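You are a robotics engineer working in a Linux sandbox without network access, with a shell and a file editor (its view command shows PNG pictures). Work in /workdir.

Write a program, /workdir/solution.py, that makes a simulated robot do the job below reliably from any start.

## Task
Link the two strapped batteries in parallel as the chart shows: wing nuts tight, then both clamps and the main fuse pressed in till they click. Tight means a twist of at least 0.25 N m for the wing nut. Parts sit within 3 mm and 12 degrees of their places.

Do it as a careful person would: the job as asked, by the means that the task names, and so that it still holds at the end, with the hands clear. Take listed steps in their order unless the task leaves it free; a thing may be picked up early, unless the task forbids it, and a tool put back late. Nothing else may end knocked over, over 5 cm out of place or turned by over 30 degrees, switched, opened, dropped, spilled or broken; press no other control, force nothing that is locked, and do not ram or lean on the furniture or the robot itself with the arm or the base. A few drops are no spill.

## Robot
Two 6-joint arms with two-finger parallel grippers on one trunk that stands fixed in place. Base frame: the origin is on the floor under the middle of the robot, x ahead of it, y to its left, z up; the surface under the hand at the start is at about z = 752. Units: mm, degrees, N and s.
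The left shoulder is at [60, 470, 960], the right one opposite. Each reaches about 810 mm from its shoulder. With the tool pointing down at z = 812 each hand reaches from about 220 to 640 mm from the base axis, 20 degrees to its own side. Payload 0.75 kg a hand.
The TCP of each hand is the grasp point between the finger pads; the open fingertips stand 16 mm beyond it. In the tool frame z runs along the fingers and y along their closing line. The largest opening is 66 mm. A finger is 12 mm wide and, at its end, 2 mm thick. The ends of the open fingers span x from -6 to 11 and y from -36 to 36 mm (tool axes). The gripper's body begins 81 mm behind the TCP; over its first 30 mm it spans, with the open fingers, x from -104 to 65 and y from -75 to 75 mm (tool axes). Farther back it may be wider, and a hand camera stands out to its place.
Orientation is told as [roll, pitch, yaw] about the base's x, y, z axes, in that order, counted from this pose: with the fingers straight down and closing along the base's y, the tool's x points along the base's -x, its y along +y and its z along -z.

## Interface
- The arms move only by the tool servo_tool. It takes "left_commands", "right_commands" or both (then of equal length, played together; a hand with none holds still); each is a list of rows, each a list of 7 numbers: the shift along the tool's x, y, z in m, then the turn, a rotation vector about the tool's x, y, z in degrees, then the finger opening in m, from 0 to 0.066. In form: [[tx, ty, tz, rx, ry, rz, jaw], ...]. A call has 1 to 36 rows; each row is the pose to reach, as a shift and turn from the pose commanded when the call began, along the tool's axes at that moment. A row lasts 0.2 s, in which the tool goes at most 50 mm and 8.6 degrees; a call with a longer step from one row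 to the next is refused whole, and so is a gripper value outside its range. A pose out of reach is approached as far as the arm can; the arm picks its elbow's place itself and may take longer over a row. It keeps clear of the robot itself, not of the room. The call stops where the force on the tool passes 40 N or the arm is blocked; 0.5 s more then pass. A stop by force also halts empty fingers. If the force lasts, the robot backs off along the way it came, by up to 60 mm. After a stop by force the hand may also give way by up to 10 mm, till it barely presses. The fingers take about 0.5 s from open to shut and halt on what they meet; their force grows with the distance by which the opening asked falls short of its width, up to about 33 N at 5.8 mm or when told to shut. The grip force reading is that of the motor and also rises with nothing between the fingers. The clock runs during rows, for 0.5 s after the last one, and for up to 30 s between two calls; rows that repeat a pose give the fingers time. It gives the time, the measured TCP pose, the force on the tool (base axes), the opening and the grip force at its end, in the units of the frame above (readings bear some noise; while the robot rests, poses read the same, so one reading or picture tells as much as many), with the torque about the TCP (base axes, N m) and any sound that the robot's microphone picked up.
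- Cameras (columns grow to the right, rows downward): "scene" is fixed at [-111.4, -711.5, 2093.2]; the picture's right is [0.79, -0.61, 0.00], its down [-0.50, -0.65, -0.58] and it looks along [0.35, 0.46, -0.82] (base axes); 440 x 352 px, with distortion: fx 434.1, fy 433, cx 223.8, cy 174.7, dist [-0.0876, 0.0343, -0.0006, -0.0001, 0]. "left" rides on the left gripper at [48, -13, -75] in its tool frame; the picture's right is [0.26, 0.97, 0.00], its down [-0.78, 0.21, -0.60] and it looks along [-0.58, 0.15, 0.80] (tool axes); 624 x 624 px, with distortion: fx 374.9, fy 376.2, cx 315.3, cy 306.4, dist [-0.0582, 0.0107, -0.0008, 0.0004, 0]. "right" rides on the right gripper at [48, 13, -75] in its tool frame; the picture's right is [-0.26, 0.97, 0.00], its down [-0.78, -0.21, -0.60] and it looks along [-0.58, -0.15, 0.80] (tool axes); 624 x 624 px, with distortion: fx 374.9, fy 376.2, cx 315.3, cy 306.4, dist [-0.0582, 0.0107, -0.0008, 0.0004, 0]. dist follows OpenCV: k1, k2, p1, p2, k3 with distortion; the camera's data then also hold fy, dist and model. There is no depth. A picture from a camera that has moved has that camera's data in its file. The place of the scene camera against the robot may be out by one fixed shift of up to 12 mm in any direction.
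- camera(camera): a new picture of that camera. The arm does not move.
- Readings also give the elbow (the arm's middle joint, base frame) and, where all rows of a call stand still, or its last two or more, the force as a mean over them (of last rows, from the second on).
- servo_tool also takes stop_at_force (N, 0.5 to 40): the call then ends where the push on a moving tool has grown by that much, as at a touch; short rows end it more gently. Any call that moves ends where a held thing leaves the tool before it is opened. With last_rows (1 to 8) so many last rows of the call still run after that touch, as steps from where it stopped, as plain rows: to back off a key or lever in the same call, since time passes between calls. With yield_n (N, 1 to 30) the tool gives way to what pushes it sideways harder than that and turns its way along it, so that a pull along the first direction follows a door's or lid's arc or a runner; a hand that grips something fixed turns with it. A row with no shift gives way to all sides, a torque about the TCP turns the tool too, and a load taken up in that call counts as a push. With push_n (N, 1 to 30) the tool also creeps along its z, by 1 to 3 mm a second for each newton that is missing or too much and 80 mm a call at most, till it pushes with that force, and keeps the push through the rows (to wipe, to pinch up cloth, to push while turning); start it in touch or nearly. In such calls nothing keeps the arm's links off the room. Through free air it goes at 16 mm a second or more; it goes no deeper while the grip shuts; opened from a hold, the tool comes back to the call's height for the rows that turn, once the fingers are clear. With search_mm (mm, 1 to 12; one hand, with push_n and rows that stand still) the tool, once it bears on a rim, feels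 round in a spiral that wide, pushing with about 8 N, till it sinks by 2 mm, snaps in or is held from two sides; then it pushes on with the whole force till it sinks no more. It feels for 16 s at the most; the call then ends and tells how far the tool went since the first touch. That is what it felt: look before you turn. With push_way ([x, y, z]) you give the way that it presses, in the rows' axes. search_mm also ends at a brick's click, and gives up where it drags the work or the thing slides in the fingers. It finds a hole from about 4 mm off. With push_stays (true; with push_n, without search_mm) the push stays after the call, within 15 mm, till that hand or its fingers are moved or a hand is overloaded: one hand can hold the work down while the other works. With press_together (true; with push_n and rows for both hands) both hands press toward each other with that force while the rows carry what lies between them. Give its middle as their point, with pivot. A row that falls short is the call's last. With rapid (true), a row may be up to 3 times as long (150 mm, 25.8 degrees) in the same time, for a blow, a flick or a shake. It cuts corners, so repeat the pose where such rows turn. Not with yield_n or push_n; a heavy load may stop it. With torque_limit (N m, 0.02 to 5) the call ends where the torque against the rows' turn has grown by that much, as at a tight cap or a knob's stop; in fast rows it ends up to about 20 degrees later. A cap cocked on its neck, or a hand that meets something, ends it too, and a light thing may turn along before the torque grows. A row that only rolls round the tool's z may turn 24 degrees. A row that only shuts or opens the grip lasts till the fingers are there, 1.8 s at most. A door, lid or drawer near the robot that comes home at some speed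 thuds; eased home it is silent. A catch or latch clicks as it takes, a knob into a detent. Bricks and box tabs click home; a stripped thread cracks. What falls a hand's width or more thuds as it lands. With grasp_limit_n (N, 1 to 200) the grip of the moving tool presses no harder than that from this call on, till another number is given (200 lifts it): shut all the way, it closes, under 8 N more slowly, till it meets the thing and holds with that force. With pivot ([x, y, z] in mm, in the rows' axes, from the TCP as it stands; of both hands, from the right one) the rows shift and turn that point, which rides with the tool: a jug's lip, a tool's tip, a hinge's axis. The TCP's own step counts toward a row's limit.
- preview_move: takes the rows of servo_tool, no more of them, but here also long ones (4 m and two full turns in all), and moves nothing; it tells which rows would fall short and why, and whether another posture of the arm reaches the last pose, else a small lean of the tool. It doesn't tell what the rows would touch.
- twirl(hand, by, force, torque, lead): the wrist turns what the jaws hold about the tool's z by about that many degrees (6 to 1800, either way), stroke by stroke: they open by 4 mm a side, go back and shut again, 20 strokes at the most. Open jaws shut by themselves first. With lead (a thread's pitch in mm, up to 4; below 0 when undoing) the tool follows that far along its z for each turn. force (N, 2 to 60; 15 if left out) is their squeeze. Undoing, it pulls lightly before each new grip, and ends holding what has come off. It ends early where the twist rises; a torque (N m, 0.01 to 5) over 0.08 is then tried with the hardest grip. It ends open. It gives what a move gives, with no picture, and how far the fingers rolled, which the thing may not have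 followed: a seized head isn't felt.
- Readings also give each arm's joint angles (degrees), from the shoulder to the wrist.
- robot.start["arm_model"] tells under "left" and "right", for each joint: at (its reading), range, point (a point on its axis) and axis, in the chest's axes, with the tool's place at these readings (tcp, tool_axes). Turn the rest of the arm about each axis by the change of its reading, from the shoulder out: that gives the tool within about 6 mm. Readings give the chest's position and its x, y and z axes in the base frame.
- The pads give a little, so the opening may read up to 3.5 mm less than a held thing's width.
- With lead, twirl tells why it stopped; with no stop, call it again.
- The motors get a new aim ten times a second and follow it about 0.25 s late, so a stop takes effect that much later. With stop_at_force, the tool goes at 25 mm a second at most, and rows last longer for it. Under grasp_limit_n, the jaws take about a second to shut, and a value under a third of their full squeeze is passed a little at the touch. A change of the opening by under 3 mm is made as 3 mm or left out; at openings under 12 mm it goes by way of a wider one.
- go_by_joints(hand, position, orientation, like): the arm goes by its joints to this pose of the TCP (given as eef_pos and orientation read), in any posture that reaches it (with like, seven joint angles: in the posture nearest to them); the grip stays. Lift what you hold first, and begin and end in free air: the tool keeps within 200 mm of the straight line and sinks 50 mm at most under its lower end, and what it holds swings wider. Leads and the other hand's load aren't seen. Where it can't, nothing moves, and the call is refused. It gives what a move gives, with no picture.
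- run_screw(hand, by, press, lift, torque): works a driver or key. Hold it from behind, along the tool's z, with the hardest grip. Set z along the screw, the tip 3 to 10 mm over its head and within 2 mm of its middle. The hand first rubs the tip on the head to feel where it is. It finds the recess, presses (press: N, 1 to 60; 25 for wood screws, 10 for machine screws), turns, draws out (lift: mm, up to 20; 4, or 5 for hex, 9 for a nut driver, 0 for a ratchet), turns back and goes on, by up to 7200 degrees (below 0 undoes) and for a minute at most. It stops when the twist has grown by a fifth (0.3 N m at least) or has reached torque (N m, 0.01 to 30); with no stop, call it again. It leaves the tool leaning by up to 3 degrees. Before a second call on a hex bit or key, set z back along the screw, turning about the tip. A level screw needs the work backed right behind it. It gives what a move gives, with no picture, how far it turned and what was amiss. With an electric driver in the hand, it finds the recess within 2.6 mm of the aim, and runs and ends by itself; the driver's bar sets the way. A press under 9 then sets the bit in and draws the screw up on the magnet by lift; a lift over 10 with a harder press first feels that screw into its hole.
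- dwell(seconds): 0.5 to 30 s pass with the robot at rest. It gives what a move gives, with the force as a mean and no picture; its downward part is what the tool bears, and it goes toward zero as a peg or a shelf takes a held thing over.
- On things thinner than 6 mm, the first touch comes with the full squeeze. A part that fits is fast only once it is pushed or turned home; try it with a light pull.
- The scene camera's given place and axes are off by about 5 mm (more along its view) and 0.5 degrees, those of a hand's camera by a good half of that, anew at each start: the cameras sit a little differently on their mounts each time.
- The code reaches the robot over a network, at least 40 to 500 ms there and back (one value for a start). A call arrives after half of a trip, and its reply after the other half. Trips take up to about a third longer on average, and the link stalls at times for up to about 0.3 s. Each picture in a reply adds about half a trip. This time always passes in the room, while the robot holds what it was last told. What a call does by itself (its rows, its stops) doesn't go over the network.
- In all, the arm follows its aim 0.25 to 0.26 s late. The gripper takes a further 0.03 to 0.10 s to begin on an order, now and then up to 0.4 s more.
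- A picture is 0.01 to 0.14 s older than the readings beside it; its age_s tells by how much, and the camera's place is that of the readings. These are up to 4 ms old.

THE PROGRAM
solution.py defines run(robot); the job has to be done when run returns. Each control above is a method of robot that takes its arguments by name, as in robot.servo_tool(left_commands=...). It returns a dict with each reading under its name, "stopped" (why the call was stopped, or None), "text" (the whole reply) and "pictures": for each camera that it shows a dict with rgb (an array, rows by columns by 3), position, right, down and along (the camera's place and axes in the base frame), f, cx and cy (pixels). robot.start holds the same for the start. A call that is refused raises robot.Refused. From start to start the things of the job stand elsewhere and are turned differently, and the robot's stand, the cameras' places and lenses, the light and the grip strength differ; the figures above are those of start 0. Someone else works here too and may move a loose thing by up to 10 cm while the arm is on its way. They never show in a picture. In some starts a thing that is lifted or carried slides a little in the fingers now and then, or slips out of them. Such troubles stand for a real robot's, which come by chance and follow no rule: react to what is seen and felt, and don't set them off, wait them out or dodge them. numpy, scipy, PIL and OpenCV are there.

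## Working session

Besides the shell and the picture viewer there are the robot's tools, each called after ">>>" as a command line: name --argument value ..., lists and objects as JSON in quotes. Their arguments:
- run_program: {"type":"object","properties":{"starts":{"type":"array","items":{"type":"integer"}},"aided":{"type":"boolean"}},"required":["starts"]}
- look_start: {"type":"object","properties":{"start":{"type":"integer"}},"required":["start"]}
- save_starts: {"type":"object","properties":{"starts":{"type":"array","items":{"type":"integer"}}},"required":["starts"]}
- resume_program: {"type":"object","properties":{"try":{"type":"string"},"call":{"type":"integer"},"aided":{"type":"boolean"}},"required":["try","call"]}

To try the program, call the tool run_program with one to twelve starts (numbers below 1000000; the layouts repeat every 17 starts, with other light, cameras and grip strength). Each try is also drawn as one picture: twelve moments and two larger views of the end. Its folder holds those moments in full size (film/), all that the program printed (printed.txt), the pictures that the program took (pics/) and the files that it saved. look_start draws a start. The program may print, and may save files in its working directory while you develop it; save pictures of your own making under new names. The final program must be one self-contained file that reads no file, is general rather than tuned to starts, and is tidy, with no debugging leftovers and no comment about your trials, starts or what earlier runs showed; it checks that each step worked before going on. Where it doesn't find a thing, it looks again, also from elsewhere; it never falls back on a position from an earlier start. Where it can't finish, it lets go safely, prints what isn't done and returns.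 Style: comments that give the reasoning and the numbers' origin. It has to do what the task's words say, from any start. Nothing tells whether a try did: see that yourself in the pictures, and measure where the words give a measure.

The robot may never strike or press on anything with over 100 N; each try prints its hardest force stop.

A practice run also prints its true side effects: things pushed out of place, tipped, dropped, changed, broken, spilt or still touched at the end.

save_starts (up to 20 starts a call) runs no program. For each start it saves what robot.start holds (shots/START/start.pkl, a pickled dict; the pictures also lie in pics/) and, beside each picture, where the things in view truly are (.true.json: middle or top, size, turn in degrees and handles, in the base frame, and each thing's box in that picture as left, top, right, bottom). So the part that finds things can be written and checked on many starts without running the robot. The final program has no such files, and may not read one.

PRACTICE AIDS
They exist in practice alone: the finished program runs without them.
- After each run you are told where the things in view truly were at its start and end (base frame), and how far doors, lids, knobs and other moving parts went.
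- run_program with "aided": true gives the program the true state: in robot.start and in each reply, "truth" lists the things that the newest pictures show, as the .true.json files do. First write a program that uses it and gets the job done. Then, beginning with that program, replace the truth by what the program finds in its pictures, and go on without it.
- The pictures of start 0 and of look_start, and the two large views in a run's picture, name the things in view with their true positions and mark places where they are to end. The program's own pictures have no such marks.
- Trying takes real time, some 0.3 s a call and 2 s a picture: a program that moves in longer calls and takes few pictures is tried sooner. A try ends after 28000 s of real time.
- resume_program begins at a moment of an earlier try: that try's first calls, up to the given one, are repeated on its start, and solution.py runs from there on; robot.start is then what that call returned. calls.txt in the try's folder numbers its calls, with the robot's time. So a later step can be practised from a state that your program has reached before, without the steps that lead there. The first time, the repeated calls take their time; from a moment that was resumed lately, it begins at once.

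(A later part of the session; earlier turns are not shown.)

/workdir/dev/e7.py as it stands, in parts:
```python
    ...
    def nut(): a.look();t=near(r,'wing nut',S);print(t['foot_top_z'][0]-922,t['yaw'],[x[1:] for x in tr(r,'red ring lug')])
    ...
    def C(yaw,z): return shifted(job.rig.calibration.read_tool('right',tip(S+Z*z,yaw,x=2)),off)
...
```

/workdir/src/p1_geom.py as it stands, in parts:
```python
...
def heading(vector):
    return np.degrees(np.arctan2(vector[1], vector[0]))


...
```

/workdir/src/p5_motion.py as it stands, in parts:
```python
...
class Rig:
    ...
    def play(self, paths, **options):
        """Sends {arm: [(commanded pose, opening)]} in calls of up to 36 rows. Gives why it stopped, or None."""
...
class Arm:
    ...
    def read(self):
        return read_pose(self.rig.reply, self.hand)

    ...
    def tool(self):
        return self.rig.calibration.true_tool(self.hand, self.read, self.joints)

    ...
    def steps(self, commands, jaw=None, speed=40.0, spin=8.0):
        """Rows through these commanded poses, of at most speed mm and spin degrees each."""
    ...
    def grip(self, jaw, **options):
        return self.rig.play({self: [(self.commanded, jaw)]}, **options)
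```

```bash
cd /workdir; cat src/p2_vision.py src/p3_models.py
```

```text
# ------------------------------------------------------------------ shapes and their edges
# Things are found by laying a wire model over a picture and pulling its edges onto the picture's.
# An edge's kind says how its inner side differs from its outer one.

ANY, LIGHT, DARK, RED, YELLOW, BLUE, UNRED, UNYELLOW, HIDDEN = range(9)
KIND_CHANNEL = np.array([0, 0, 0, 1, 2, 2, 1, 2])       # brightness, redness, yellowness
KIND_SIGN = np.array([0, 1, -1, 1, 1, -1, -1, -1])
CHANNELS = np.array([[0.33, 0.34, 0.33], [1.0, -1.0, 0.0], [0.5, 0.5, -1.0]], np.float32)


class Shape:
    """Edge samples plus the convex solids that may hide them."""

    def __init__(self, step=2.0):
        self.step = step
        self.rows, self.cones, self.solids = [], [], []

    def _add(self, points, tangent, out, face1, face2, outline, crease):
        vectors = np.broadcast_arrays(points, tangent, out, face1, face2)
        self.rows.append(np.c_[np.hstack(vectors), np.tile([outline, crease], (len(points), 1))])

    def _fractions(self, length, step=None):
        count = max(1, int(round(length / (step or self.step))))
        return (np.arange(count)[:, None] + 0.5) / count

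    def line(self, a, b, out, kind, step=None):
        """An edge that shows from every side."""
        a, b = np.asarray(a, float), np.asarray(b, float)
        self._add(a + (b - a) * self._fractions(norm(b - a), step), unit(b - a), out, 0 * Z, 0 * Z, kind, kind)
        return self

    def mark(self, corners, kind, sides=None, step=None):
        """A flat figure that faces up, its corners listed counter-clockwise."""
        corners = np.asarray(corners, float)
        for i in sides or range(len(corners)):
            a, b = corners[i], corners[(i + 1) % len(corners)]
            self._add(a + (b - a) * self._fractions(norm(b - a), step), unit(b - a),
                      np.cross(unit(b - a), Z), Z, -Z, kind, HIDDEN)
        return self

    def rim(self, centre, face, radius, outline, crease=ANY, wall=1, step=None, arc=(0, 360)):
        """The round edge of a face: its outer edge (wall 1), a hole's (-1) or a flat mark's (0)."""
        face = unit(np.asarray(face, float))
        first = X if abs(face[0]) < 0.9 else Z
        span = np.radians(arc[1] - arc[0])
        angles = np.radians(arc[0]) + span * self._fractions(span * radius, step)
        radial = np.cos(angles) * first + np.sin(angles) * np.cross(face, first)
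        self._add(centre + radius * radial, np.cross(face, radial), radial, face,
                  radial if wall > 0 else -face, outline, crease)
        return self

    def band(self, centre, axis, radius, kind):
        """A line round a level cylinder; the axis points from the line's inner side to its outer one."""
        angles = 2 * np.pi * self._fractions(2 * np.pi * radius)
        radial = np.cos(angles) * Z + np.sin(angles) * np.cross(axis, Z)
        self._add(centre + radius * radial, np.cross(axis, radial), axis, radial, -radial, kind, HIDDEN)
        return self

    def cone(self, a, b, radius_a, radius_b, kind, solid=True, step=None):
        """The side of a cylinder or cone; its outline depends on the eye's place."""
        a, b = np.asarray(a, float), np.asarray(b, float)
        if kind != HIDDEN:
            self.cones.append((a, b, radius_a, radius_b, kind, self._fractions(norm(b - a), step)))
        if solid:
            axis = unit(b - a)
            first = X if abs(axis[0]) < 0.9 else Z
            angles = np.arange(12)[:, None] * np.pi / 6
            radial = np.cos(angles) * first + np.sin(angles) * np.cross(axis, first)
            self.block(np.r_[a + radius_a * radial, b + radius_b * radial], HIDDEN, HIDDEN)
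        return self

    def block(self, corners, outline, crease=ANY, step=None, keep=None):
        """A convex solid; keep(points) picks the part of its edges that is really there."""
        corners = np.asarray(corners, float)
        hull = ConvexHull(corners)
        self.solids.append(np.unique(hull.equations.round(6), axis=0))
        if outline == HIDDEN and crease == HIDDEN:
            return self
        edges = {}
        for i, triangle in enumerate(hull.simplices):
            for k, j in enumerate(hull.neighbors[i]):
                if j > i and hull.equations[i, :3] @ hull.equations[j, :3] < 0.95:
                    edges[tuple(sorted(np.delete(triangle, k)))] = hull.equations[[i, j], :3]
        for (i, j), faces in sorted(edges.items()):
            a, b = corners[i], corners[j]
            points = a + (b - a) * self._fractions(norm(b - a), step)
            points = points[keep(points)] if keep else points
            self._add(points, unit(b - a), faces.sum(0), *faces, outline, crease)
        return self

    def samples(self, eye):
        """Points, tangents, outward directions and kinds of the edges, seen from the eye."""
        rows = np.concatenate(self.rows) if self.rows else np.zeros((0, 17))
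        to_eye = unit(eye - rows[:, :3])
        facing = [(rows[:, k:k + 3] * to_eye).sum(1) for k in (9, 12)]
        kinds = np.where(np.minimum(*facing) > 0.08, rows[:, 16], rows[:, 15])
        kinds[(np.maximum(*facing) < 0.08) & rows[:, 9:12].any(1)] = HIDDEN
        parts = [np.c_[rows[:, :9], kinds]]
        for a, b, radius_a, radius_b, kind, fractions in self.cones:
            axis = unit(b - a)
            across = eye - a - axis * ((eye - a) @ axis)
            radius_at_eye = radius_a + (radius_b - radius_a) * ((eye - a) @ axis) / norm(b - a)
            lean = radius_at_eye / max(norm(across), 1e-6)
            for side in (1, -1):
                radial = (np.clip(lean, -1, 1) * unit(across)
                          + side * np.sqrt(max(0, 1 - lean ** 2)) * np.cross(axis, unit(across)))
                start, end = a + radius_a * radial, b + radius_b * radial
                rest = np.r_[unit(end - start), radial, kind if abs(lean) < 0.7 else HIDDEN]
                parts.append(np.c_[start + (end - start) * fractions, np.tile(rest, (len(fractions), 1))])
        rows = np.concatenate(parts)
        return rows[:, :3], rows[:, 3:6], rows[:, 6:9], rows[:, 9].astype(int)

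    def hides(self, eye, points, margin=-0.25):
        """Which of the points lie behind a solid, grown by the margin."""
        hidden = np.zeros(len(points), bool)
        for planes in self.solids:
            start = planes[:, :3] @ eye + planes[:, 3] - margin
            rate = (points - eye) @ planes[:, :3].T
            with np.errstate(divide="ignore", invalid="ignore"):
                crossing = -start / rate
            enters = np.where(rate < 0, crossing, 0).max(1)
            leaves = np.where(rate >= 0, crossing, 1).min(1)
            hidden |= np.maximum(enters, 0) < np.minimum(leaves, 1)
        return hidden


def box(xs, ys, zs):
    return np.array([(x, y, z) for x in xs for y in ys for z in zs], float)


def rectangle(x0, x1, y0, y1, z):
    return np.array([(x0, y0, z), (x1, y0, z), (x1, y1, z), (x0, y1, z)], float)


# A fitted pose; share is the part of the visible edge samples that found their edge, count their number.
Match = namedtuple("Match", "pose information share count")


class Picture:
    """One camera picture, with the search for edges in it. Points are in the camera's frame."""

    def __init__(self, data):
        self.rgb = np.ascontiguousarray(data["rgb"])
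        self.focal = np.array([data["f"], data.get("fy", data["f"])])
        self.centre = np.array([data["cx"], data["cy"]])
        self.dist = np.array(data.get("dist", np.zeros(5)), float)
        self.size = np.array(self.rgb.shape[1::-1])
        self.channels = cv2.GaussianBlur(self.rgb.astype(np.float32), (0, 0), 0.7) @ CHANNELS.T
        self._slopes = {}
        self.screens = []                # (shape, its pose in the camera's frame, margin): in the way

    def pixels(self, points):
        flat = points[..., :2] / np.maximum(points[..., 2:], 5.0)
        x, y = flat[..., 0], flat[..., 1]
        k1, k2, p1, p2 = self.dist[:4]
        r2 = np.minimum(x * x + y * y, 2.0)
        skew = np.stack([2 * p1 * x * y + p2 * (r2 + 2 * x * x), p1 * (r2 + 2 * y * y) + 2 * p2 * x * y], -1)
        return (flat * (1 + k1 * r2 + k2 * r2 ** 2)[..., None] + skew) * self.focal + self.centre

    def rays(self, pixels):
        matrix = np.array([[self.focal[0], 0, self.centre[0]], [0, self.focal[1], self.centre[1]], [0, 0, 1]])
        flat = cv2.undistortPoints(np.asarray(pixels, float).reshape(-1, 1, 2), matrix, self.dist)[:, 0]
        return np.c_[flat, np.ones(len(flat))]

    def shows(self, points, border=4):
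        pixels = self.pixels(points)
        seen = (points[:, 2] > 20) & (pixels > border).all(1) & (pixels < self.size - 1 - border).all(1)
        for shape, frame, margin in self.screens:
            back = inv(frame)
            seen[seen] = ~shape.hides(back[:3, 3], at(back, points[seen]), margin)
        return seen

    def outline(self, shape, frame):
        """The shape's visible edge samples: index, point, pixel, outward normal in the picture, kind."""
        eye = inv(frame)[:3, 3]
        points, tangents, outs, kinds = shape.samples(eye)
        index = np.flatnonzero((kinds != HIDDEN) & self.shows(at(frame, points)))
        index = index[~shape.hides(eye, points[index])]
        pixels, ahead, beside = (self.pixels(at(frame, points[index] + 0.2 * step))
                                 for step in (0, tangents[index], outs[index]))
        normals = unit(ahead - pixels)[:, ::-1] * [1, -1]
        normals *= np.where((normals * (beside - pixels)).sum(1) < 0, -1, 1)[:, None]
        return index, points[index], pixels, normals, kinds[index]

    def edges(self, pixels, normals, kinds, reach):
        """For each sample, how far along its normal the likeliest edge lies, and how clear it is (0 to 1)."""
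        half = int(np.ceil(reach)) + 2
        steps = np.arange(-half, half + 1.0)
        tangents = normals[:, ::-1] * [1, -1]
        grid = pixels[:, None] + steps[:, None] * normals[:, None]
        profile = np.mean([cv2.remap(self.channels, (grid + side * tangents[:, None]).astype(np.float32), None,
                                     cv2.INTER_LINEAR, borderMode=cv2.BORDER_REPLICATE)
                           for side in (-1.3, 0, 1.3)], 0)
        rows = np.arange(len(pixels))
        values = profile[rows, :, KIND_CHANNEL[kinds]]
        # Contrast as a share of the brightness there, so that shade and sunlight weigh alike.
        fall = (values[:, :-2] - values[:, 2:]) / (profile[:, :, 0].mean(1, keepdims=True) + 25)
        fall = np.where(KIND_SIGN[kinds, None] == 0, abs(fall), fall * KIND_SIGN[kinds, None])
        middle = fall[:, 1:-1]
        peaks = (middle >= fall[:, :-2]) & (middle > fall[:, 2:]) & (middle > 0)
        merit = peaks * np.sqrt(abs(middle)) * np.exp(-0.7 * (steps[2:-2] / reach) ** 2)
        best = merit.argmax(1)
        before, top, after = (fall[rows, best + k] for k in range(3))
        offset = steps[best + 2] + np.clip(0.5 * (after - before) / np.maximum(2 * top - before - after, 1e-6), -1, 1)
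        # Grain makes steps of about 2 %; from 8 % on an edge is beyond doubt.
        return offset, np.clip((top - 0.02) / 0.06, 0, 1) * peaks[rows, best]

    def slopes(self, blur):
        """The channels' gradients at this blur, as shares of the brightness."""
        if blur not in self._slopes:
            smooth = cv2.GaussianBlur(self.channels, (0, 0), blur)
            level = cv2.GaussianBlur(self.channels[..., :1], (0, 0), 2 * blur)[..., None] + 25
            self._slopes[blur] = np.stack([2 * blur * np.gradient(smooth, axis=k) / level for k in (1, 0)], -1)
        return self._slopes[blur]

    def _motion(self, frame, points):
        """How the points' pixels move with each of the six changes of the pose."""
        placed = at(frame, points)
        moves = [np.tile(axis, (len(points), 1)) for axis in np.eye(3)]
        moves += [np.cross(np.radians(axis), placed - frame[:3, 3]) for axis in np.eye(3)]
        return (self.pixels(placed + 0.01 * np.array(moves)) - self.pixels(placed)).transpose(1, 2, 0) / 0.01

    def candidates(self, shape, guess, covariance, keep):
        """Likely poses near the guess, from random tries on the blurred picture, and how near they are (px)."""
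        _, points, pixels, normals, kinds = self.outline(shape, guess)
        if len(points) < 8:
            return [], 0
        some = np.linspace(0, len(points) - 1, min(len(points), 90)).astype(int)
        points, pixels, normals, kinds = points[some], pixels[some], normals[some], kinds[some]
        root = np.linalg.cholesky(covariance + 1e-9 * np.eye(6))
        motion = self._motion(guess, points) @ root
        doubt = np.median(norm(np.einsum("ni,nik->nk", normals, motion), axis=1))
        if doubt < 2:
            return [guess], 2 + 1.5 * doubt
        blur = 1.5 if doubt < 12 else 2.5
        slopes = self.slopes(blur)
        random = np.random.default_rng(0)

        def merit(tries):
            moved = pixels + (tries @ motion.reshape(-1, 6).T).reshape(len(tries), -1, 2)
            u, v = np.clip(np.rint(moved), 0, self.size - 1).astype(int).transpose(2, 0, 1)
            slope = slopes[v, u, KIND_CHANNEL[kinds]]
            fall = -(slope * normals).sum(-1)
            fall = np.where(KIND_SIGN[kinds] == 0, abs(fall), fall * KIND_SIGN[kinds])
            askew = abs(slope[..., 0] * normals[:, 1] - slope[..., 1] * normals[:, 0])
            return np.sqrt(np.clip((fall - askew) / 0.2, 0, 1)).mean(1) - 0.003 * (tries ** 2).sum(1)

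        tries = 1.2 * random.standard_normal((int(np.clip(25 * doubt ** 2, 600, 9000)), 6))
        best = tries[np.argsort(-merit(tries))[:24]]
        for scatter in (0.25, 0.15, 0.08):
            near = best[:, None] + scatter * random.standard_normal((len(best), 50, 6))
            near[:, 0] = best
            best = near[np.arange(len(best)), merit(near.reshape(-1, 6)).reshape(len(best), -1).argmax(1)]
        chosen = []
        for one in best[np.argsort(-merit(best))]:
            if all(norm(motion @ (one - other), axis=1).mean() > 2 * blur for other in chosen):
                chosen.append(one)
        return [nudged(guess, root @ one) for one in chosen[:keep]], 2.5 * blur

    def refine(self, shape, frame, guess, covariance, reach):
        """Pulls the pose onto the edges. Gives it with its information matrix and the edges' support."""
        prior = inv(covariance + 1e-9 * np.eye(6))
        for reach in (reach, max(0.6 * reach, 2.5), 2.5, 2.0):
            _, points, pixels, normals, kinds = self.outline(shape, frame)
            if len(points) < 8:
                return Match(frame, np.zeros((6, 6)), 0.0, 0.0)
            offsets, clear = self.edges(pixels, normals, kinds, reach)
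            motion = np.einsum("ni,nik->nk", normals, self._motion(frame, points))
            step = np.zeros(6)
            for softness in (1.0, 0.5, 0.3, 0.3):
                # Neighbouring samples err together: each counts for 0.7 px, and 80 of them at most.
                weights = clear / (1 + ((offsets - motion @ step) / (softness * reach)) ** 2) ** 2
                weights *= min(1, 80 / len(points)) / 0.7 ** 2
                information = motion.T @ (motion * weights[:, None])
                step = np.linalg.solve(information + prior,
                                       motion.T @ (weights * offsets) + prior @ change_to(frame, guess))
            frame = nudged(frame, step)
        support = clear * np.exp(-((offsets - motion @ step) / 1.3) ** 2)
        return Match(frame, information, support.mean(), support.sum())

    def match(self, shape, guesses, covariance, keep=3):
        """The shape's best pose near any of the guesses."""
        best = Match(guesses[0], np.zeros((6, 6)), 0.0, 0.0)
        for guess in guesses:
            starts, reach = self.candidates(shape, guess, covariance, keep)
            for start in starts:
                found = self.refine(shape, start, guess, covariance, reach)
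                if found.share * np.sqrt(found.count) > best.share * np.sqrt(best.count):
                    best = found
        return best


# ------------------------------------------------------------------ the things' shapes (mm)
# Sizes were measured from calibrated close-up pictures of the parts.

# The battery pair's frame: between the four studs, level with the washers' tops; the + end is at -x.
STUD_X, POST_X, TERMINAL_Y = 135.0, 75.0, 100.0
STUD_HEIGHT, POST_HEIGHT = 13.0, 17.0
TABLE_BELOW_WASHERS = 178.0


def plus_sign(long, half):
    arm = np.array([(long, -half), (long, half), (half, half)])
    return np.concatenate([arm @ turn(Z * -90 * k)[:2, :2] for k in range(4)])


def battery_shape():
    shape = Shape(4.0)
    plus = plus_sign(13.8, 3.3)
    for y in (TERMINAL_Y, -TERMINAL_Y):
        for end in (1, -1):
            stud, post = np.array([end * STUD_X, y, 0]), np.array([end * POST_X, y, 0])
            shape.rim(stud, Z, 10.72, YELLOW, wall=0, step=2.5)
            shape.cone(stud, stud + Z * 11.8, 4.04, 4.04, UNYELLOW, step=2.5)
            shape.cone(post, post + Z * 16, 7.9, 7.9, HIDDEN).rim(post + Z * 16, Z, 7.9, LIGHT, LIGHT, step=2.5)
        shape.mark(rectangle(-141, -64.5, y - 15.2, y + 15.2, -0.25), RED, [0, 2])
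        shape.mark(rectangle(-149.9, -55.5, y - 6, y + 6, -0.25), RED, [1, 3])
        shape.mark(np.c_[plus + [-STUD_X, y + 55], np.full(12, -1.7)], RED, step=3)
        shape.mark(rectangle(STUD_X - 3.45, STUD_X + 3.45, y + 41.1, y + 68.9, -1.7), LIGHT, step=3)
        shape.mark(rectangle(-12.5, 13.1, y - 70, y + 70, 11), BLUE, [1, 3], step=8)
    return shape


FINGER_TIP_Z = 16.0
FINGER_TIP_X = (0.0, 10.0)


def finger_shape(opening):
    """Both fingers in the tool's frame. Their inner faces lean, so that the tips meet first."""
    shape = Shape()
    far, near = (np.array([x, 0, FINGER_TIP_Z]) for x in FINGER_TIP_X)
    far_root, near_root = far + [-14.7, 4.0, -40], near + [8.0, 18.1, -40]
    wedge = np.array([far, near, far + 2.6 * (far_root - far), near + 1.5 * (near_root - near),
                      near + [9.2, 5.6, -56], far + [-38, 45, -104], near + [9, 45, -104], near + [9, 10, -104]])
    bulge = box((0, near[0] + 12), (6, 42), (-40, -85))
    for mirror in ([1, 1, 1], [1, -1, 1]):
        def put(points):
            return (points + Y * opening / 2) * mirror
        for a, b, out in ((far, near, Z), (far, far_root, -X - Y), (near + 0.3 * Y, near_root, X + Y)):
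            shape.line(put(a + 0.05 * (b - a)), put(b - 0.05 * (b - a)), out * mirror, DARK, step=2.0)
        shape.block(put(wedge), HIDDEN, HIDDEN).block(put(bulge), HIDDEN, HIDDEN)
    return shape


# A ring lug: under the ring's middle, with x toward the cable.
LUG_PLATE, SLEEVE_AXIS, SLEEVE_RADIUS, SLEEVE_X = 1.8, 5.8, 6.45, (24.3, 52.3)


def lug_shape(kind):
    start, end = (np.array([x, 0, SLEEVE_AXIS]) for x in SLEEVE_X)
    shape = Shape(2.0).rim(Z * LUG_PLATE, Z, 10.6, ANY, ANY, arc=(42, 318))
    shape.rim(Z * LUG_PLATE, Z, 4.65, ANY, ANY, wall=-1, step=1.5)
    shape.mark(rectangle(9, 19, -6.8, 6.8, LUG_PLATE), ANY, [0, 2])
    shape.cone(start - 5.3 * X, start, 6.0, 6.0, ANY).cone(start, end, SLEEVE_RADIUS, SLEEVE_RADIUS, kind)
    return shape.rim(start, -X, SLEEVE_RADIUS, kind, kind, step=1.5).rim(end, X, SLEEVE_RADIUS, kind, HIDDEN, step=1.5)


# A wing nut: under its hole, with x along the wings.
HUB_RADIUS, HUB_HEIGHT, WING_TIP, WING_TOP, WING_HALF = 8.5, 11.2, 18.9, 22.9, 1.9


def nut_shape():
    top = Z * HUB_HEIGHT
    shape = Shape(1.5).cone(0 * Z, top, HUB_RADIUS, HUB_RADIUS, ANY).rim(top, Z, HUB_RADIUS, ANY, ANY)
    shape.rim(top, Z, 4.43, DARK, DARK, wall=-1, step=1.0).rim(0 * Z, -Z, HUB_RADIUS, ANY, HIDDEN)
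    wing = ((5.3, HUB_HEIGHT), (12.0, WING_TOP), (WING_TIP, WING_TOP), (18.65, 11.55), (7.0, 1.3))
    for end in (1, -1):
        shape.block([(end * x, y, z) for x, z in wing for y in (-WING_HALF, WING_HALF)], ANY, ANY,
                    keep=lambda points: (points[:, 2] > HUB_HEIGHT + 0.4) | (abs(points[:, 0]) > HUB_RADIUS))
    return shape


# A push-on clamp: under its cap, with x toward the cable.
CAP_RADIUS, CAP_HEIGHT = 15.4, 24.0


def clamp_shape(kind):
    shoulder_z = Z * (CAP_HEIGHT - 2.3)
    shape = Shape(2.5).cone(0 * Z, shoulder_z, CAP_RADIUS, CAP_RADIUS, kind)
    shape.rim(shoulder_z, Z, CAP_RADIUS, kind, HIDDEN).rim(0 * Z, -Z, CAP_RADIUS, kind, HIDDEN)
    shape.cone((12, 0, 8.7), (44, 0, 8.7), 7.05, 7.05, HIDDEN).cone((18, 0, 8.7), (44, 0, 8.7), 7.05, 7.05, kind)
    sign = plus_sign(6.4, 1.53) if kind == RED else rectangle(-6.4, 6.4, -1.53, 1.53, 0)[:, :2]
    return shape.mark(np.c_[sign, np.full(len(sign), CAP_HEIGHT)], LIGHT, step=1.5)


# The fuse: its middle, with x along it.
FUSE_RADIUS, FUSE_HALF, LABEL_HALF = 11.1, 29.0, 17.85


def fuse_shape():
    shape = Shape(2.5).cone(-X * LABEL_HALF, X * LABEL_HALF, 10.6, 10.6, YELLOW)
    for end in (X, -X):
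        shape.cone(end * LABEL_HALF, end * FUSE_HALF, FUSE_RADIUS, FUSE_RADIUS, ANY)
        shape.rim(end * FUSE_HALF, end, FUSE_RADIUS, ANY, ANY).band(end * LABEL_HALF, end, 10.7, YELLOW)
    return shape


# The fuse holder: the middle of its box's top, with y along the fuse and the feed cable toward -x.
HOLDER_HEIGHT, CLIP_FLOOR, CLIP_TOP, CLIP_Y = 22.0, 3.0, 19.5, (18.25, 29.45)


def holder_shape():
    shape = Shape(2.0).block(box((-29.7, 29.7), (-50.1, 50.1), (-HOLDER_HEIGHT - 1, 0)), DARK, HIDDEN, step=5)
    for end in (1, -1):
        ys = end * np.array(CLIP_Y)
        shape.rim((21, end * 42.5, 1.7), Z, 3.9, LIGHT, wall=0, step=1.5)
        for side in (1, -1):
            leaf = ((11.65, 0), (13.7, 0), (14.1, CLIP_TOP), (12.5, CLIP_TOP))
            shape.block([(side * x, y, z) for x, z in leaf for y in ys], RED, HIDDEN,
                        keep=lambda points: (abs(points[:, 0]) > 13) | (points[:, 2] > 10))
        shape.block(box((-7.15, 7.15), (end * 30.6, end * 32.7), (0, 16)), RED, HIDDEN)
        shape.block(box((-11.65, 11.65), ys, (0, CLIP_FLOOR)), HIDDEN, HIDDEN)
    return shape


BATTERIES, NUT, FUSE, HOLDER = battery_shape(), nut_shape(), fuse_shape(), holder_shape()
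LUGS = {"red": lug_shape(RED), "black": lug_shape(DARK)}
CLAMPS = {"red": clamp_shape(RED), "black": clamp_shape(DARK)}
```

```bash
cd /workdir; cat src/p4_calib.py src/p6_job.py; cat dev/harness.py dev/x.py dev/use.sh dev/o.sh dev/show.py dev/e7.py dev/lib.py dev/jl.py
```

```text
# ------------------------------------------------------------------ calibration
# The motors read each joint with a fixed error (degrees at the wrist), and each hand camera sits a
# few mm off its given place. A Kalman filter learns both, with the batteries' pose, from every
# picture that shows the batteries or the fingers.

ARM_NOISE = spread(0.5, 0.5, 0.5, 0.12, 0.12, 0.12)     # what fixed errors leave unexplained


class Calibration:
    JOINTS = {"left": slice(0, 6), "right": slice(12, 18)}
    MOUNT = {"left": slice(6, 12), "right": slice(18, 24)}
    BANK = slice(24, 28)                                # x, y, z and yaw of the battery pair

    def __init__(self, mounts):
        self.given_mounts = mounts
        # The task puts the batteries' tray at about z = 752; they are 166 mm high.
        self.state = np.r_[np.zeros(24), 450.0, 0.0, 918.0, 0.0]
        arm = [0.6, 0.7, 0.9, 2.5, 2.5, 2.5, 2.5, 2.5, 2.5, 0.35, 0.35, 0.35]
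        self.covariance = spread(*arm, *arm, 150, 150, 3, 5)

    def true_tool(self, hand, read, joints, state=None):
        errors = (self.state if state is None else state)[self.JOINTS[hand]]
        return forward(hand, joints + errors) @ inv(forward(hand, joints)) @ read

    def read_tool(self, hand, tool):
        """What the motors read when the tool truly has this pose."""
        joints = backward(hand, tool)
        return forward(hand, joints - self.state[self.JOINTS[hand]]) @ inv(forward(hand, joints)) @ tool

    def mount(self, hand, state=None):
        return nudged(self.given_mounts[hand], (self.state if state is None else state)[self.MOUNT[hand]])

    def bank(self, state=None):
        x, y, z, yaw = (self.state if state is None else state)[self.BANK]
        return upright((x, y, z), yaw)

    def _slope(self, model, state):
        frame = model(state)
        steps = 1e-3 * np.eye(len(state))
        return frame, np.array([change_to(frame, model(state + step)) for step in steps]).T / 1e-3

    def expect(self, model):
        """The pose that model(state) gives, with its covariance."""
        frame, slope = self._slope(model, self.state)
        return frame, slope @ self.covariance @ slope.T

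    def learn(self, model, match, noise):
        """Takes in a measured pose, unless it lies far outside what is known (6 sigma)."""
        weight = match.information @ inv(np.eye(6) + noise @ match.information)
        known, state = inv(self.covariance), self.state
        for _ in range(3):
            frame, slope = self._slope(model, state)
            total = known + slope.T @ weight @ slope
            miss = change_to(frame, match.pose)
            step = np.linalg.solve(total, slope.T @ weight @ miss + known @ (self.state - state))
            state, miss = state + step, miss - slope @ step
        surprise = miss @ weight @ miss + (state - self.state) @ known @ (state - self.state)
        if surprise < 36:
            self.state, self.covariance = state, inv(total)
        return surprise < 36


class View(Picture):
    """A hand camera's picture, placed in the base frame by the calibration."""

    def __init__(self, data, calibration, hand, read, joints, opening):
        super().__init__(data)
        self.calibration, self.hand, self.read, self.joints = calibration, hand, read, joints
        self.fingers = finger_shape(opening)
        self._place()

    def _camera(self, state=None):
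        return (self.calibration.true_tool(self.hand, self.read, self.joints, state)
                @ self.calibration.mount(self.hand, state))

    def _place(self):
        self.tool = self.calibration.true_tool(self.hand, self.read, self.joints)
        self.camera = self._camera()
        self.screens[:1] = [(self.fingers, inv(self.calibration.mount(self.hand)), 1.0)]

    def learn_fingers(self):
        """Measures the camera's seat on the fingers' outline; that needs a light ground behind them."""
        def model(state):
            return inv(self.calibration.mount(self.hand, state))
        guess, covariance = self.calibration.expect(model)
        noise = spread(0.2, 0.2, 0.3, 0.5, 0.5, 0.5)
        screens, self.screens = self.screens, []
        found = self.match(self.fingers, [guess], covariance + noise)
        self.screens = screens
        learnt = found.share > 0.5 and self.calibration.learn(model, found, noise)
        self._place()
        return learnt

    def _bank_model(self, state):
        return inv(self._camera(state)) @ self.calibration.bank(state)

    def bank_match(self, start=None):
        guess, covariance = self.calibration.expect(self._bank_model)
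        covariance = covariance + 4 * carried(ARM_NOISE, guess[:3, 3])
        if start is not None:
            return self.refine(BATTERIES, self.refine(BATTERIES, start, guess, covariance, 16).pose,
                               guess, covariance, 6)
        return self.match(BATTERIES, [guess], covariance)

    def learn_bank(self, found=None):
        found = found or self.bank_match()
        learnt = (found.share > 0.45 and found.count > 20 and self.calibration.learn(
            self._bank_model, found, carried(ARM_NOISE, found.pose[:3, 3])))
        self._place()
        return learnt

    def find(self, shape, guesses, covariance, keep=3):
        """Fits a shape near guesses in the base frame; the match's pose is in the base frame too."""
        back = inv(self.camera)
        found = self.match(shape, [back @ guess for guess in guesses], in_axes(covariance, back[:3, :3]), keep)
        return found._replace(pose=self.camera @ found.pose,
                              information=in_axes(found.information, self.camera[:3, :3]))

    def on_level(self, pixels, height):
        """Where the rays through these pixels meet a level plane."""
        rays = self.rays(pixels) @ self.camera[:3, :3].T
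        return self.camera[:3, 3] + rays * (height - self.camera[2, 3]) / np.minimum(rays[:, 2:], -1e-3)

    def colour_masks(self):
        """Red and yellow pixels, judged by hue so that the light's strength doesn't matter."""
        r, g, b = cv2.GaussianBlur(self.rgb.astype(np.float32), (0, 0), 1.0).transpose(2, 0, 1)
        red = (r > 1.55 * g + 8) & (g - b < 0.25 * (r - b))
        yellow = (g > 1.4 * b + 8) & (r > 0.95 * g) & (r < 1.6 * g)
        return red, yellow

    def first_bank_match(self):
        """Finds the batteries anywhere in the picture by their two brass washers on red plates."""
        red, yellow = self.colour_masks()
        count, _, stats, centres = cv2.connectedComponentsWithStats(yellow.astype(np.uint8))
        washers = []
        for (left, top, width, height, area), centre in zip(stats[1:], centres[1:]):
            around = np.s_[max(0, top - 8):top + height + 8, max(0, left - 8):left + width + 8]
            if area > 50 and red[around].mean() > 0.15:
                washers.append(self.on_level(centre, self.calibration.bank()[2, 3])[0])
        best = None
        for left in washers:
            for right in washers:
                yaw = heading(left - right) - 90
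                if abs(norm(left - right) - 2 * TERMINAL_Y) < 35 and abs(yaw) < 30:
                    start = upright((left + right) / 2 + way(yaw) * STUD_X, yaw)
                    # A camera that is not yet calibrated misjudges the distance; the washers' spacing tells it.
                    start = inv(self.camera) @ start
                    middle = at(start, -X * STUD_X)
                    found = self.bank_match(shifted(start, middle * (2 * TERMINAL_Y / norm(left - right) - 1)))
                    if best is None or found.count > best.count:
                        best = found
        return best


# ------------------------------------------------------------------ the job

TRAVEL_Z = 1030.0


class Job:
    def __init__(self, robot):
        self.rig = Rig(robot)
        self.left, self.right = self.rig.left, self.rig.right

    @property
    def bank(self):
        return self.rig.calibration.bank()

    @property
    def table(self):
        return self.bank[2, 3] - TABLE_BELOW_WASHERS

    def park_pose(self, arm):
        return aimed((330, 430 * arm.side, 1070), yaw=0, tilt=0)

    def calibrate(self):
        self.rig.play({arm: arm.path([self.park_pose(arm)], jaw=66) for arm in (self.left, self.right)})
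        for arm in (self.left, self.right):
            view = arm.look()
            print('fingers', view.learn_fingers(), self.rig.calibration.state[Calibration.MOUNT[arm.hand]])
        for arm in (self.left, self.right):
            for y in (10, -70, 100):
                arm.go(aimed((285, y, 1130), yaw=-15 * arm.side, tilt=12))
                view = arm.look()
                found = view.first_bank_match()
                print('first', found and found[2:])
                if found and found.share > 0.7 and view.learn_bank(found):
                    break
            else:
                raise Trouble("the batteries were not found")
            s = arm.side
            for place, yaw, tilt, toward in (((-150, 110 * s, 130), -70 * s, 0, 0), ((-170, 90 * s, 90), 50 * s, 15, 50 * s),
                                             ((0, 130 * s, 90), -10 * s, 30, -35 * s), ((-160, 100 * s, 70), -15 * s, 5, 0)):
                arm.go(aimed(at(self.bank, place), yaw, tilt, toward))
                view = arm.look()
                found = view.bank_match()
                print('bank', round(found.share, 2), int(found.count), view.learn_bank(found), self.rig.calibration.state[24:], self.rig.calibration.state[Calibration.JOINTS[arm.hand]])
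            arm.go(self.park_pose(arm))
        print(self.rig.calibration.state, np.sqrt(np.diag(self.rig.calibration.covariance)))
import builtins,time,traceback,copyreg,io
from lib import *
import lib
class Proxy:
    def __init__(s,robot,n):
        s.strict=False;s._r=robot;s.n=n;s.start=robot.start;s.Refused=robot.Refused;s.log=[];s.job=None;s.truth=robot.start.get('truth');s.rec('start',None,robot.start)
    def rec(s,name,args,rep):
        r={k:v for k,v in rep.items() if k!='pictures'}
        r['pictures']={c:{k:v for k,v in p.items() if k!='rgb'} for c,p in rep.get('pictures',{}).items()}
        for c,p in rep.get('pictures',{}).items(): cv2.imwrite(f'im_{s.n:03d}_{c}.png',p['rgb'][...,::-1])
        s.log.append((s.n,name,args,r));s.truth=rep.get('truth') or s.truth
        with open('log2.pkl','ab') as f: pickle.dump(s.log[-1],f)
    def save(s):
        if s.job is None: return
        class Pk(pickle.Pickler):
            def persistent_id(p,o):
                if o is s: return 'robot'
                if isinstance(o,Picture) or (isinstance(o,np.ndarray) and o.size>50000): return 'none'
        with open('states.pkl','ab') as f:
            b=io.BytesIO();Pk(b).dump(s.job);pickle.dump((s.n,b.getvalue()),f)
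    def __getattr__(s,name):
        def f(**a):
            s.save()
            try: rep=getattr(s._r,name)(**a)
            except s.Refused as e: print('REFUSED',name,e);raise
            s.n+=1;s.rec(name,a,rep)
            extra=[l for l in rep['text'].split('\n') if not l.startswith(('left_','right_','time','chest','left joints','right joints','taken','stops so far'))]
            if extra: print('  <',name,' | '.join(extra))
            if s.strict and name=='servo_tool' and (rep.get('stopped') and not ('stop_at_force' in a or 'torque_limit' in a or 'search_mm' in a) or 'out of reach' in rep['text']): raise RuntimeError('strict')
            return rep
        return f
    def things(s,name): return [t for t in s.truth if t['name']==name]
def records(path):
    with open(path,'rb') as f:
        while True:
            try: yield pickle.load(f)
            except EOFError: return
def loadstate(run,call,robot=None):
    class Up(pickle.Unpickler):
        def persistent_load(p,i): return robot if i=='robot' else None
    return Up(io.BytesIO([b for n,b in records(run+'/states.pkl') if n==call][-1])).load()
def launch(robot,main,run=None,call=0):
    out=open('out.txt','w');P=builtins.print;t0=time.time()
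    r=Proxy(robot,call)
    def pr(*a,**k): P(f'[{r.n} t{r.job.rig.reply["time"] if r.job else 0:.0f}]',*a,file=out,flush=True)
    builtins.print=pr
    try:
        r.job=loadstate('/workdir/runs/'+run,call,r) if run else Job(r)
        main(r.job,r)
    except Exception: P(traceback.format_exc(),file=out,flush=True);P('EXCEPTION')
    finally: r.save();pr('real',round(time.time()-t0));builtins.print=P
def views(run,calls=None):
    """rebuild Views of a run from its saved states"""
    run=glob.glob(f'/workdir/runs/{run}*')[0];St=dict(records(run+'/states.pkl'))
    class Up(pickle.Unpickler):
        def persistent_load(p,i): return None
    for n,name,a,r in records(run+'/log2.pkl'):
        if name=='camera' and a['camera']!='scene' and (calls is None or n in calls):
            job=Up(io.BytesIO(St[n-1])).load();h=a['camera'];arm=getattr(job.rig,h)
            v=View({**r['pictures'][h],'rgb':cv2.imread(f'{run}/im_{n:03d}_{h}.png')[...,::-1]},job.rig.calibration,h,arm.read,arm.joints,arm.opening)
            v.n=n;v.job=job;v.truth=r.get('truth');v.opening=arm.opening;yield v
from harness import *
FLIP=np.diag([-1,1,-1.])
def held_lug(a,v,colour,guess):
    m=v.find(LUGS[colour],[v.tool@guess],in_axes(spread(2,1,2,3,4,2),v.tool[:3,:3]))
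    L=inv(v.tool)@m.pose;print('held',round(m.share,2),L[:3,3],turn_of(L[:3,:3]@FLIP));v.screens.append((LUGS[colour],inv(v.camera)@m.pose,1.))
    return L
def local(job,v,p):
    B=shifted(job.bank,0*Z);m=v.find(BATTERIES,[B],carried(spread(1,1,1,.25,.25,.4),B[:3,3]-at(B,p)))
    print('local',round(m.share,2),int(m.count),at(m.pose,p)-at(B,p));return m.pose
def tr(r,name): return [(t['centre'],t['yaw'],t['tilt']) for t in r.things(name)]
def st(a,label=''): print(label,'tool',a.tool[:3,3],'cmd-read',change_to(a.read,a.commanded),'F',a.force,'open',a.opening)
def near(r,name,p): return min(r.things(name),key=lambda t:norm(np.array(t['centre'])-p))
def tip(p,yaw,tilt=0,toward=None,x=4.):
    t=aimed((0,0,0),yaw,tilt,toward);return shifted(t,np.array(p,float)-t[:3,:3]@[x,0,16])
def held(a,v,shape,guess,sig=(1.5,1,1.5,2,4,3)):
    m=v.find(shape,[v.tool@guess],in_axes(spread(*sig),v.tool[:3,:3]))
    L=inv(v.tool)@m.pose;print('held',round(m.share,2),L[:3,3],'chg',change_to(guess,L));v.screens.append((shape,inv(v.camera)@m.pose,1.))
    return L
def snd(a): return a.rig.reply['text']
#!/bin/bash
# use.sh EXP [RUN CALL]
R=None; [ -n "$2" ] && R="'$(basename $(ls -d /workdir/runs/$2*))'"
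cat > /workdir/solution.py <<F
import sys; sys.path.insert(0,'/workdir/dev')
from harness import *
$(cat /workdir/dev/$1.py)
def run(robot): launch(robot,main,$R,${3:-0})
F
#!/bin/bash
R=$(ls -d /workdir/runs/${1}*|tail -1); echo $R; cut -c1-${2:-230} $R/out.txt | awk '{$1=$1};1' | grep -v '^File\|^\^\|^~' | head -${3:-70}
# show.py RUN [calls...] [-c u,v,half] [-s scale] [-n cols]
import sys,glob,cv2,numpy as np; sys.path.insert(0,'/workdir/dev')
from mont import mont
a=sys.argv[1:];o={}
while len(a)>2 and a[-2] in('-c','-s','-n'): o[a[-2]]=a[-1];a=a[:-2]
run=sorted(glob.glob('/workdir/runs/*'))[-1] if a[0]=='last' else glob.glob(f'/workdir/runs/{a[0]}*')[0]
F=sorted(glob.glob(run+'/im_*.png'),key=lambda f:int(f.split('im_')[1].split('_')[0]))
num=lambda f:int(f.split('im_')[1].split('_')[0])
if a[1:]:
    S=set()
    for x in a[1:]: S|=set(range(int(x.split('-')[0]),int(x.split('-')[-1])+1))
    F=[f for f in F if num(f) in S]
ims=[]
for f in F:
    im=cv2.imread(f);im=(255*(im/255.)**.75).astype(np.uint8)
    if 'scene' not in f:
        im=cv2.rotate(im,cv2.ROTATE_180)
        if '-c' in o: u,v,h=map(int,o['-c'].split(','));im=im[max(0,v-h):v+h,max(0,u-h):u+h]
    ims.append(im)
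mont(ims,int(o.get('-n',min(4,len(ims)))),'/workdir/view/a.png',float(o.get('-s',.6)),[f.split('im_')[1][:-4] for f in F])
from x import *
def main(job,r):
    a=job.right;r.strict=True;P=np.array([2,0,16.])
    S=at(job.bank,[-135,-100,0.])+[2.15,-.7,-.15]
    def rep(l): print(l,'tip',at(a.tool,P)-S,'yaw %.1f'%heading(-a.tool[:3,0]),'F',a.force,'T',a.rig.reply['right_ft_torque'],'lag',change_to(a.read,a.commanded)[5].round(1),a.opening)
    def nut(): a.look();t=near(r,'wing nut',S);print(t['foot_top_z'][0]-922,t['yaw'],[x[1:] for x in tr(r,'red ring lug')])
    off=np.zeros(3)
    def C(yaw,z): return shifted(job.rig.calibration.read_tool('right',tip(S+Z*z,yaw,x=2)),off)
    a.grip(48);nut();zb=5.6;y=-30;Y0,Y1=190,-45
    for k in range(8):
        z=zb+14;p=[(C(y,z+28),26)]+[(C(u,z+28),26) for u in np.linspace(y,Y0,11)]+[(C(Y0,z),26)];zb-=.625
        job.rig.play({a:p},rapid=True);miss=S+Z*z-at(a.tool,P)
        if k<2: rep('in');off+=miss*[.5,.5,1]
        if k<4:
            job.rig.play({a:[(C(u,z),26) for u in np.linspace(Y0,Y1,11)]},rapid=True);y=Y1
            if k%3==0: rep('turn');nut()
            continue
        y=Y0-30
        job.rig.play({a:[(C(y+15,z),26)]},rapid=True)
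        while y>Y1:
            y-=12;job.rig.play({a:[(C(y,z),26)]},rapid=True)
            if a.rig.reply['right_ft_torque'][2]>.15: break
        else: rep(k);nut();continue
        break
    rep('seat %d'%k);nut()
    for j in range(12):
        y-=6;job.rig.play({a:[(C(y,z),26)]});rep('tight')
        if j%2: nut()
import sys,pickle,glob,json,os
sys.path.insert(0,'/workdir/dev')
for _f in sorted(glob.glob('/workdir/src/p[0-9]*.py')): exec(compile(open(_f).read(),_f,'exec'))
from mont import mont
np.set_printoptions(linewidth=200,suppress=True,precision=2)
CAM=dict(f=374.9,fy=376.2,cx=315.3,cy=306.4,dist=[-0.0582,0.0107,-0.0008,0.0004,0])
def mkpic(bgr): return Picture({**CAM,'rgb':bgr[...,::-1]})
def draw(pic,items,centre=None,half=80,scale=3,gamma=.75):
    im=(255*(pic.rgb[...,::-1]/255.)**gamma).astype(np.uint8)
    if centre is None: c=np.array([312,312]);half=312
    else: c=np.round(centre).astype(int)
    o=c-half;M=np.array([[scale,0,-o[0]*scale],[0,scale,-o[1]*scale]],float);n=int(2*half*scale)
    im=cv2.warpAffine(im,M,(n,n),flags=cv2.INTER_CUBIC if scale>1 else cv2.INTER_AREA)
    for sh,fr in items:
        _,_,px,nm,kd=pic.outline(sh,fr)
        if not len(px): continue
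        off,w=pic.edges(px,nm,kd,2)
        for p,a,b in zip(px,off,w): cv2.circle(im,tuple(np.round((p-o)*scale*16).astype(int)),16 if scale>1.5 else 8,(0,255,0) if abs(a)<1 and b>.2 else (255,0,255),-1,cv2.LINE_AA,4)
    return cv2.rotate(im,cv2.ROTATE_180)
def fit_geometry(build,g0,views,prior,reaches=(8,5,3,2,2),gs=None,verbose=True):
    """views: list of [pic, frame(shape->cam)]; prior: per-view 6 sigmas; fits dict g and frames"""
    keys=list(g0);g=np.array([g0[k] for k in keys],float);G0=g.copy();F0=[v[1].copy() for v in views];n=len(g)
    gs=np.array([(gs or {}).get(k,5.) for k in keys])
    for reach in reaches:
        sh=build(dict(zip(keys,g)));alt=[]
        for k in range(n):
            for e in(1e-3,-1e-3):
                s2=build(dict(zip(keys,g+e*np.eye(n)[k])))
                if len(s2.samples(np.ones(3)*99)[0])==len(sh.samples(np.ones(3)*99)[0]): break
            alt.append((s2,e))
        rows=[]
        for pic,fr in views:
            idx,P,px,nm,kd=pic.outline(sh,fr)
            if len(idx)==0: rows.append((np.zeros((0,n)),np.zeros((0,6)),np.zeros(0),np.zeros(0)));continue
            off,w=pic.edges(px,nm,kd,reach);eye=inv(fr)[:3,3]
            Jg=np.array([((pic.pixels(at(fr,s2.samples(eye)[0][idx]))-px)*nm).sum(1)/e for s2,e in alt]).T.reshape(len(idx),n);Jg[abs(Jg)>50]=0
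            Jv=np.array([((pic.pixels(at(nudged(fr,1e-3*d),P))-px)*nm).sum(1)/1e-3 for d in np.eye(6)]).T
            rows.append((Jg,Jv,off,w))
        dx=np.zeros(n+6*len(views))
        for it in range(6):
            H=np.zeros((len(dx),)*2);b=np.zeros(len(dx));H[:n,:n]=np.diag(gs**-2.);b[:n]=(G0-g)/gs**2;rs=[]
            for i,(Jg,Jv,off,w) in enumerate(rows):
                ix=np.r_[:n,n+6*i:n+6*i+6];J=np.c_[Jg,Jv];r=off-J@dx[ix];ww=w/(1+(r/(reach/4 if it else reach))**2)/.7**2;rs+=list(r[w>.3])
                H[np.ix_(ix,ix)]+=J.T@(J*ww[:,None]);b[ix]+=J.T@(ww*off)
                W=prior(i,views[i][1]) if callable(prior) else np.diag(np.array(prior,float)**-2)
                H[np.ix_(ix[n:],ix[n:])]+=W;b[ix[n:]]+=W@change_to(views[i][1],F0[i])
            dx=np.linalg.solve(H,b)
        g+=dx[:n]
        for i,v in enumerate(views): v[1]=nudged(v[1],dx[n+6*i:n+6*i+6])
    sd=np.sqrt(np.diag(inv(H)))[:n]
    if verbose: print('med|r|',np.median(np.abs(rs)).round(2),' '.join(f'{k}={a:.2f}({s:.2f})' for k,a,s in zip(keys,g,sd)))
    return dict(zip(keys,g))
def loadlog(run):
    """list of dict(k,hand,bgr,read,data,tool,mount)"""
    from base0 import rpy
    L=pickle.load(open(run+'/log.pkl','rb'));V=[]
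    for k,(n,a,r) in enumerate(L):
        if 'left_eef_pos' in r: last=r
        for h in HANDS:
            if h in r.get('pictures',{}):
                c=r['pictures'][h];tool=pose(last[h+'_eef_pos'],rpy(*last[h+'_orientation']))
                cam=pose(c['position'],Rotation.from_matrix(np.array([c['right'],c['down'],c['along']]).T).as_matrix())
                V.append(dict(k=k,hand=h,file=f'{run}/im_{k:03d}_{h}.png',read=last,data=c,tool=tool,cam=cam,mount=inv(tool)@cam,jaw=last[h+'_gripper_width'],truth=r.get('truth')))
    return V
from harness import *
def jl(run,hand,calls=None):
    run=glob.glob(f'/workdir/runs/{run}*')[0];St=dict(records(run+'/states.pkl'))
    class Up(pickle.Unpickler):
        def persistent_load(p,i): return None
    last=None
    for n,name,a,r in records(run+'/log2.pkl'):
        if name=='servo_tool' and hand+'_commands' in a and n in St:
            arm=getattr(Up(io.BytesIO(St[n])).load().rig,hand)
            qc=backward(hand,arm.commanded);qr=backward(hand,arm.read)
            if last is not None and (calls is None or n in calls): yield n,len(a[hand+'_commands']),qc,qr,qc-last[0],qr-last[1],arm
            last=(qc,qr)
if __name__=='__main__':
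    f=lambda v:' '.join(f'{x:6.2f}' for x in v)
    for n,k,qc,qr,dc,dr,arm in jl(sys.argv[1],sys.argv[2]): print(n,k,'dcmd',f(dc),'| dread',f(dr),'| lag',f(qc-qr),'z %.1f'%arm.tool[2,3],arm.force)
```

```bash
cd /workdir; python - <<'E'
s=open('dev/e7.py').read()
s=s.replace("a.grip(48);nut();zb=5.6;y=-30;Y0,Y1=190,-45","a.grip(48);zb=5.6;y=heading(-a.tool[:3,0]);Y0,Y1=190,-45\n    job.rig.play({a:a.steps([C(y,zb+42)])});nut()")
open('dev/e7.py','w').write(s)
E
dev/use.sh e7 016 131; grep -n "" runs/011*/out.txt | cut -c1-220 | head -40
```

```text
1:[103 t91] down nut [-0.29  0.33 12.41] yaw 150 F [0.  0.7 1.4] T [-0.02, 0.0, -0.04] lag [-2.06 -0.97 -4.15] 36.9
2:[104 t92] down nut [ 0.07  0.16 11.32] yaw 150 F [1.  1.7 7.4] T [-0.18, 0.2, -0.03] lag [-2.36 -0.77 -6.05] 36.9
3:[105 t93] down nut [ 0.07  0.17 11.22] yaw 150 F [ 1.1  0.2 11.5] T [-0.24, 0.2, -0.01] lag [-2.36 -0.77 -8.95] 36.9
4:[106 t93] held 0.78 [ 3.68  0.16 27.89] chg [ 0.08  0.26 -0.11 -0.13  0.13 -0.05]
5:[106 t93] {'name': 'wing nut', 'centre': [285.0, -30.0, 944.0], 'size': [38.0, 17.0, 23.0], 'yaw': 60.0, 'tilt': 0, 'foot_top_z': [933.0, 956.0]}
6:[107 t94] turn nut [-1.02  0.34 10.66] yaw 61 F [-0.4 -1.3 11.1] T [-0.31, -0.04, 0.08] lag [-1.19 -0.91 -8.45] 36.9
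7:[108 t96] turn nut [-1.44  1.49  9.77] yaw -29 F [-0.1  1.2 10. ] T [-0.42, 0.26, 0.07] lag [-0.94 -1.88 -7.45] 36.9
8:[109 t96] held 0.83 [ 4.04 -0.4  27.19] chg [ 0.44 -0.3  -0.81  1.59  0.79 -0.16]
9:[109 t96] {'name': 'wing nut', 'centre': [285.0, -30.0, 944.0], 'size': [38.0, 17.0, 23.0], 'yaw': -119.0, 'tilt': 0, 'foot_top_z': [932.0, 955.0]}
10:[110 t98] open nut [-1.49  1.76  9.68] yaw -29 F [0.9 1.6 0.4] T [0.01, 0.02, 0.04] lag [-0.84 -2.08 -7.35] 47.9
11:[111 t98] {'name': 'wing nut', 'centre': [285.0, -30.0, 944.0], 'size': [38.0, 17.0, 23.0], 'yaw': -120.0, 'tilt': 0, 'foot_top_z': [932.0, 955.0]}
12:[113 t102] shut nut [ 1.28 -0.73  3.2 ] yaw 150 F [-0.1 -3.5  0. ] T [0.03, -0.02, -0.06] lag [-3.66 -0.07 -0.95] 36.9
13:[114 t104] turn nut [-3.12  2.34  2.43] yaw -29 F [1.6 2.5 4.6] T [-0.26, 0.19, 0.08] lag [ 0.56 -2.98 -0.15] 36.9
14:[115 t105] open nut [-2.63  2.1   2.42] yaw -29 F [-0.1 -2.3  0.8] T [0.04, 0.01, 0.0] lag [ 0.16 -2.78 -0.15] 47.9
15:[116 t105] {'name': 'wing nut', 'centre': [285.0, -30.0, 943.0], 'size': [38.0, 17.0, 23.0], 'yaw': 61.0, 'tilt': 0, 'foot_top_z': [932.0, 955.0]}
16:[118 t108] shut nut [ 0.22 -0.02  2.6 ] yaw 150 F [-0.9 -1.1 -0.6] T [-0.07, -0.01, -0.09] lag [-2.56 -0.67 -0.35] 36.9
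17:[119 t110] turn nut [-1.81  1.63  1.54] yaw -29 F [2.2 5.8 4.8] T [-0.38, 0.21, 0.05] lag [-0.64 -2.18  0.75] 36.9
18:[120 t112] open nut [-2.36  1.97  1.54] yaw -29 F [-1.   1.   0.3] T [-0.04, -0.01, -0.07] lag [-0.14 -2.48  0.75] 47.9
19:[121 t112] {'name': 'wing nut', 'centre': [285.0, -30.0, 943.0], 'size': [38.0, 17.0, 23.0], 'yaw': -118.0, 'tilt': 0, 'foot_top_z': [931.0, 954.0]}
20:[123 t115] shut nut [-0.49  0.18  2.5 ] yaw 150 F [1.  2.2 0.8] T [-0.17, -0.01, -0.07] lag [-1.86 -0.87 -0.25] 36.9
21:[124 t118] turn nut [-1.6   1.57  1.43] yaw -29 F [1.6 5.1 5.3] T [-0.33, 0.27, 0.08] lag [-0.94 -2.28  0.85] 36.9
22:[125 t118] held 0.79 [ 3.58 -0.32 21.56] chg [-0.02 -0.22 -6.44  0.88  0.95 -2.68]
23:[125 t118] {'name': 'wing nut', 'centre': [285.0, -30.0, 942.0], 'size': [38.0, 17.0, 23.0], 'yaw': 63.0, 'tilt': 0, 'foot_top_z': [930.0, 953.0]}
24:[125 t118] real 48
```

>>> resume_program --try "016_start0" --call 131 --aided true

```text
start 0: the program ran to its end; ended at 176 s after 16 calls; force stops 0; side effects: twin red lug1 is still touched; picture: runs/018_start0/film.png
truly, at the start (base frame, mm): red ring lug middle [266.0, -259.0, 746.0], turned -95.0 degrees; red ring lug middle [331.0, -409.0, 746.0], turned 141.0 degrees; black ring lug middle [315.0, 541.0, 746.0], turned -69.0 degrees; black ring lug middle [296.0, 379.0, 746.0], turned 55.0 degrees; wing nut middle [365.0, -215.0, 751.0], turned -33.0 degrees; wing nut middle [363.0, -319.0, 751.0], turned 14.0 degrees; red push-on clamp middle [630.0, -429.0, 752.0], turned 174.0 degrees; wing nut middle [411.0, 356.0, 751.0], turned -22.0 degrees; wing nut middle [363.0, 401.0, 751.0], turned 5.0 degrees; black push-on clamp middle [607.0, 566.0, 752.0], turned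 5.0 degrees; main fuse middle [583.0, 501.0, 759.0], turned -3.0 degrees; red link middle [275.0, -344.0, 745.0]
truly, at the end (base frame, mm): red ring lug middle [302.0, 151.0, 929.0], turned -126.0 degrees; red ring lug middle [279.0, -11.0, 929.0], turned 109.0 degrees; black ring lug middle [315.0, 541.0, 746.0], turned -69.0 degrees; black ring lug middle [296.0, 379.0, 746.0], turned 55.0 degrees; wing nut middle [365.0, -215.0, 751.0], turned -33.0 degrees; wing nut middle [285.0, -30.0, 937.0], turned 11.0 degrees; red push-on clamp middle [630.0, -429.0, 752.0], turned 174.0 degrees; wing nut middle [411.0, 356.0, 751.0], turned -22.0 degrees; wing nut middle [363.0, 401.0, 751.0], turned 5.0 degrees; black push-on clamp middle [607.0, 566.0, 752.0], turned 5.0 degrees; main fuse middle [583.0, 501.0, 759.0], turned -3.0 degrees; red link middle [265.0, 73.0, 927.0]; black link middle [331.0, 457.0, 745.0]; black feed middle [497.0, 467.0, 745.0]; red feed middle [491.0, -332.0, 745.0]; fuse rest middle [583.0, 499.0, 746.0], turned -3.0 degrees
EXCEPTION
```

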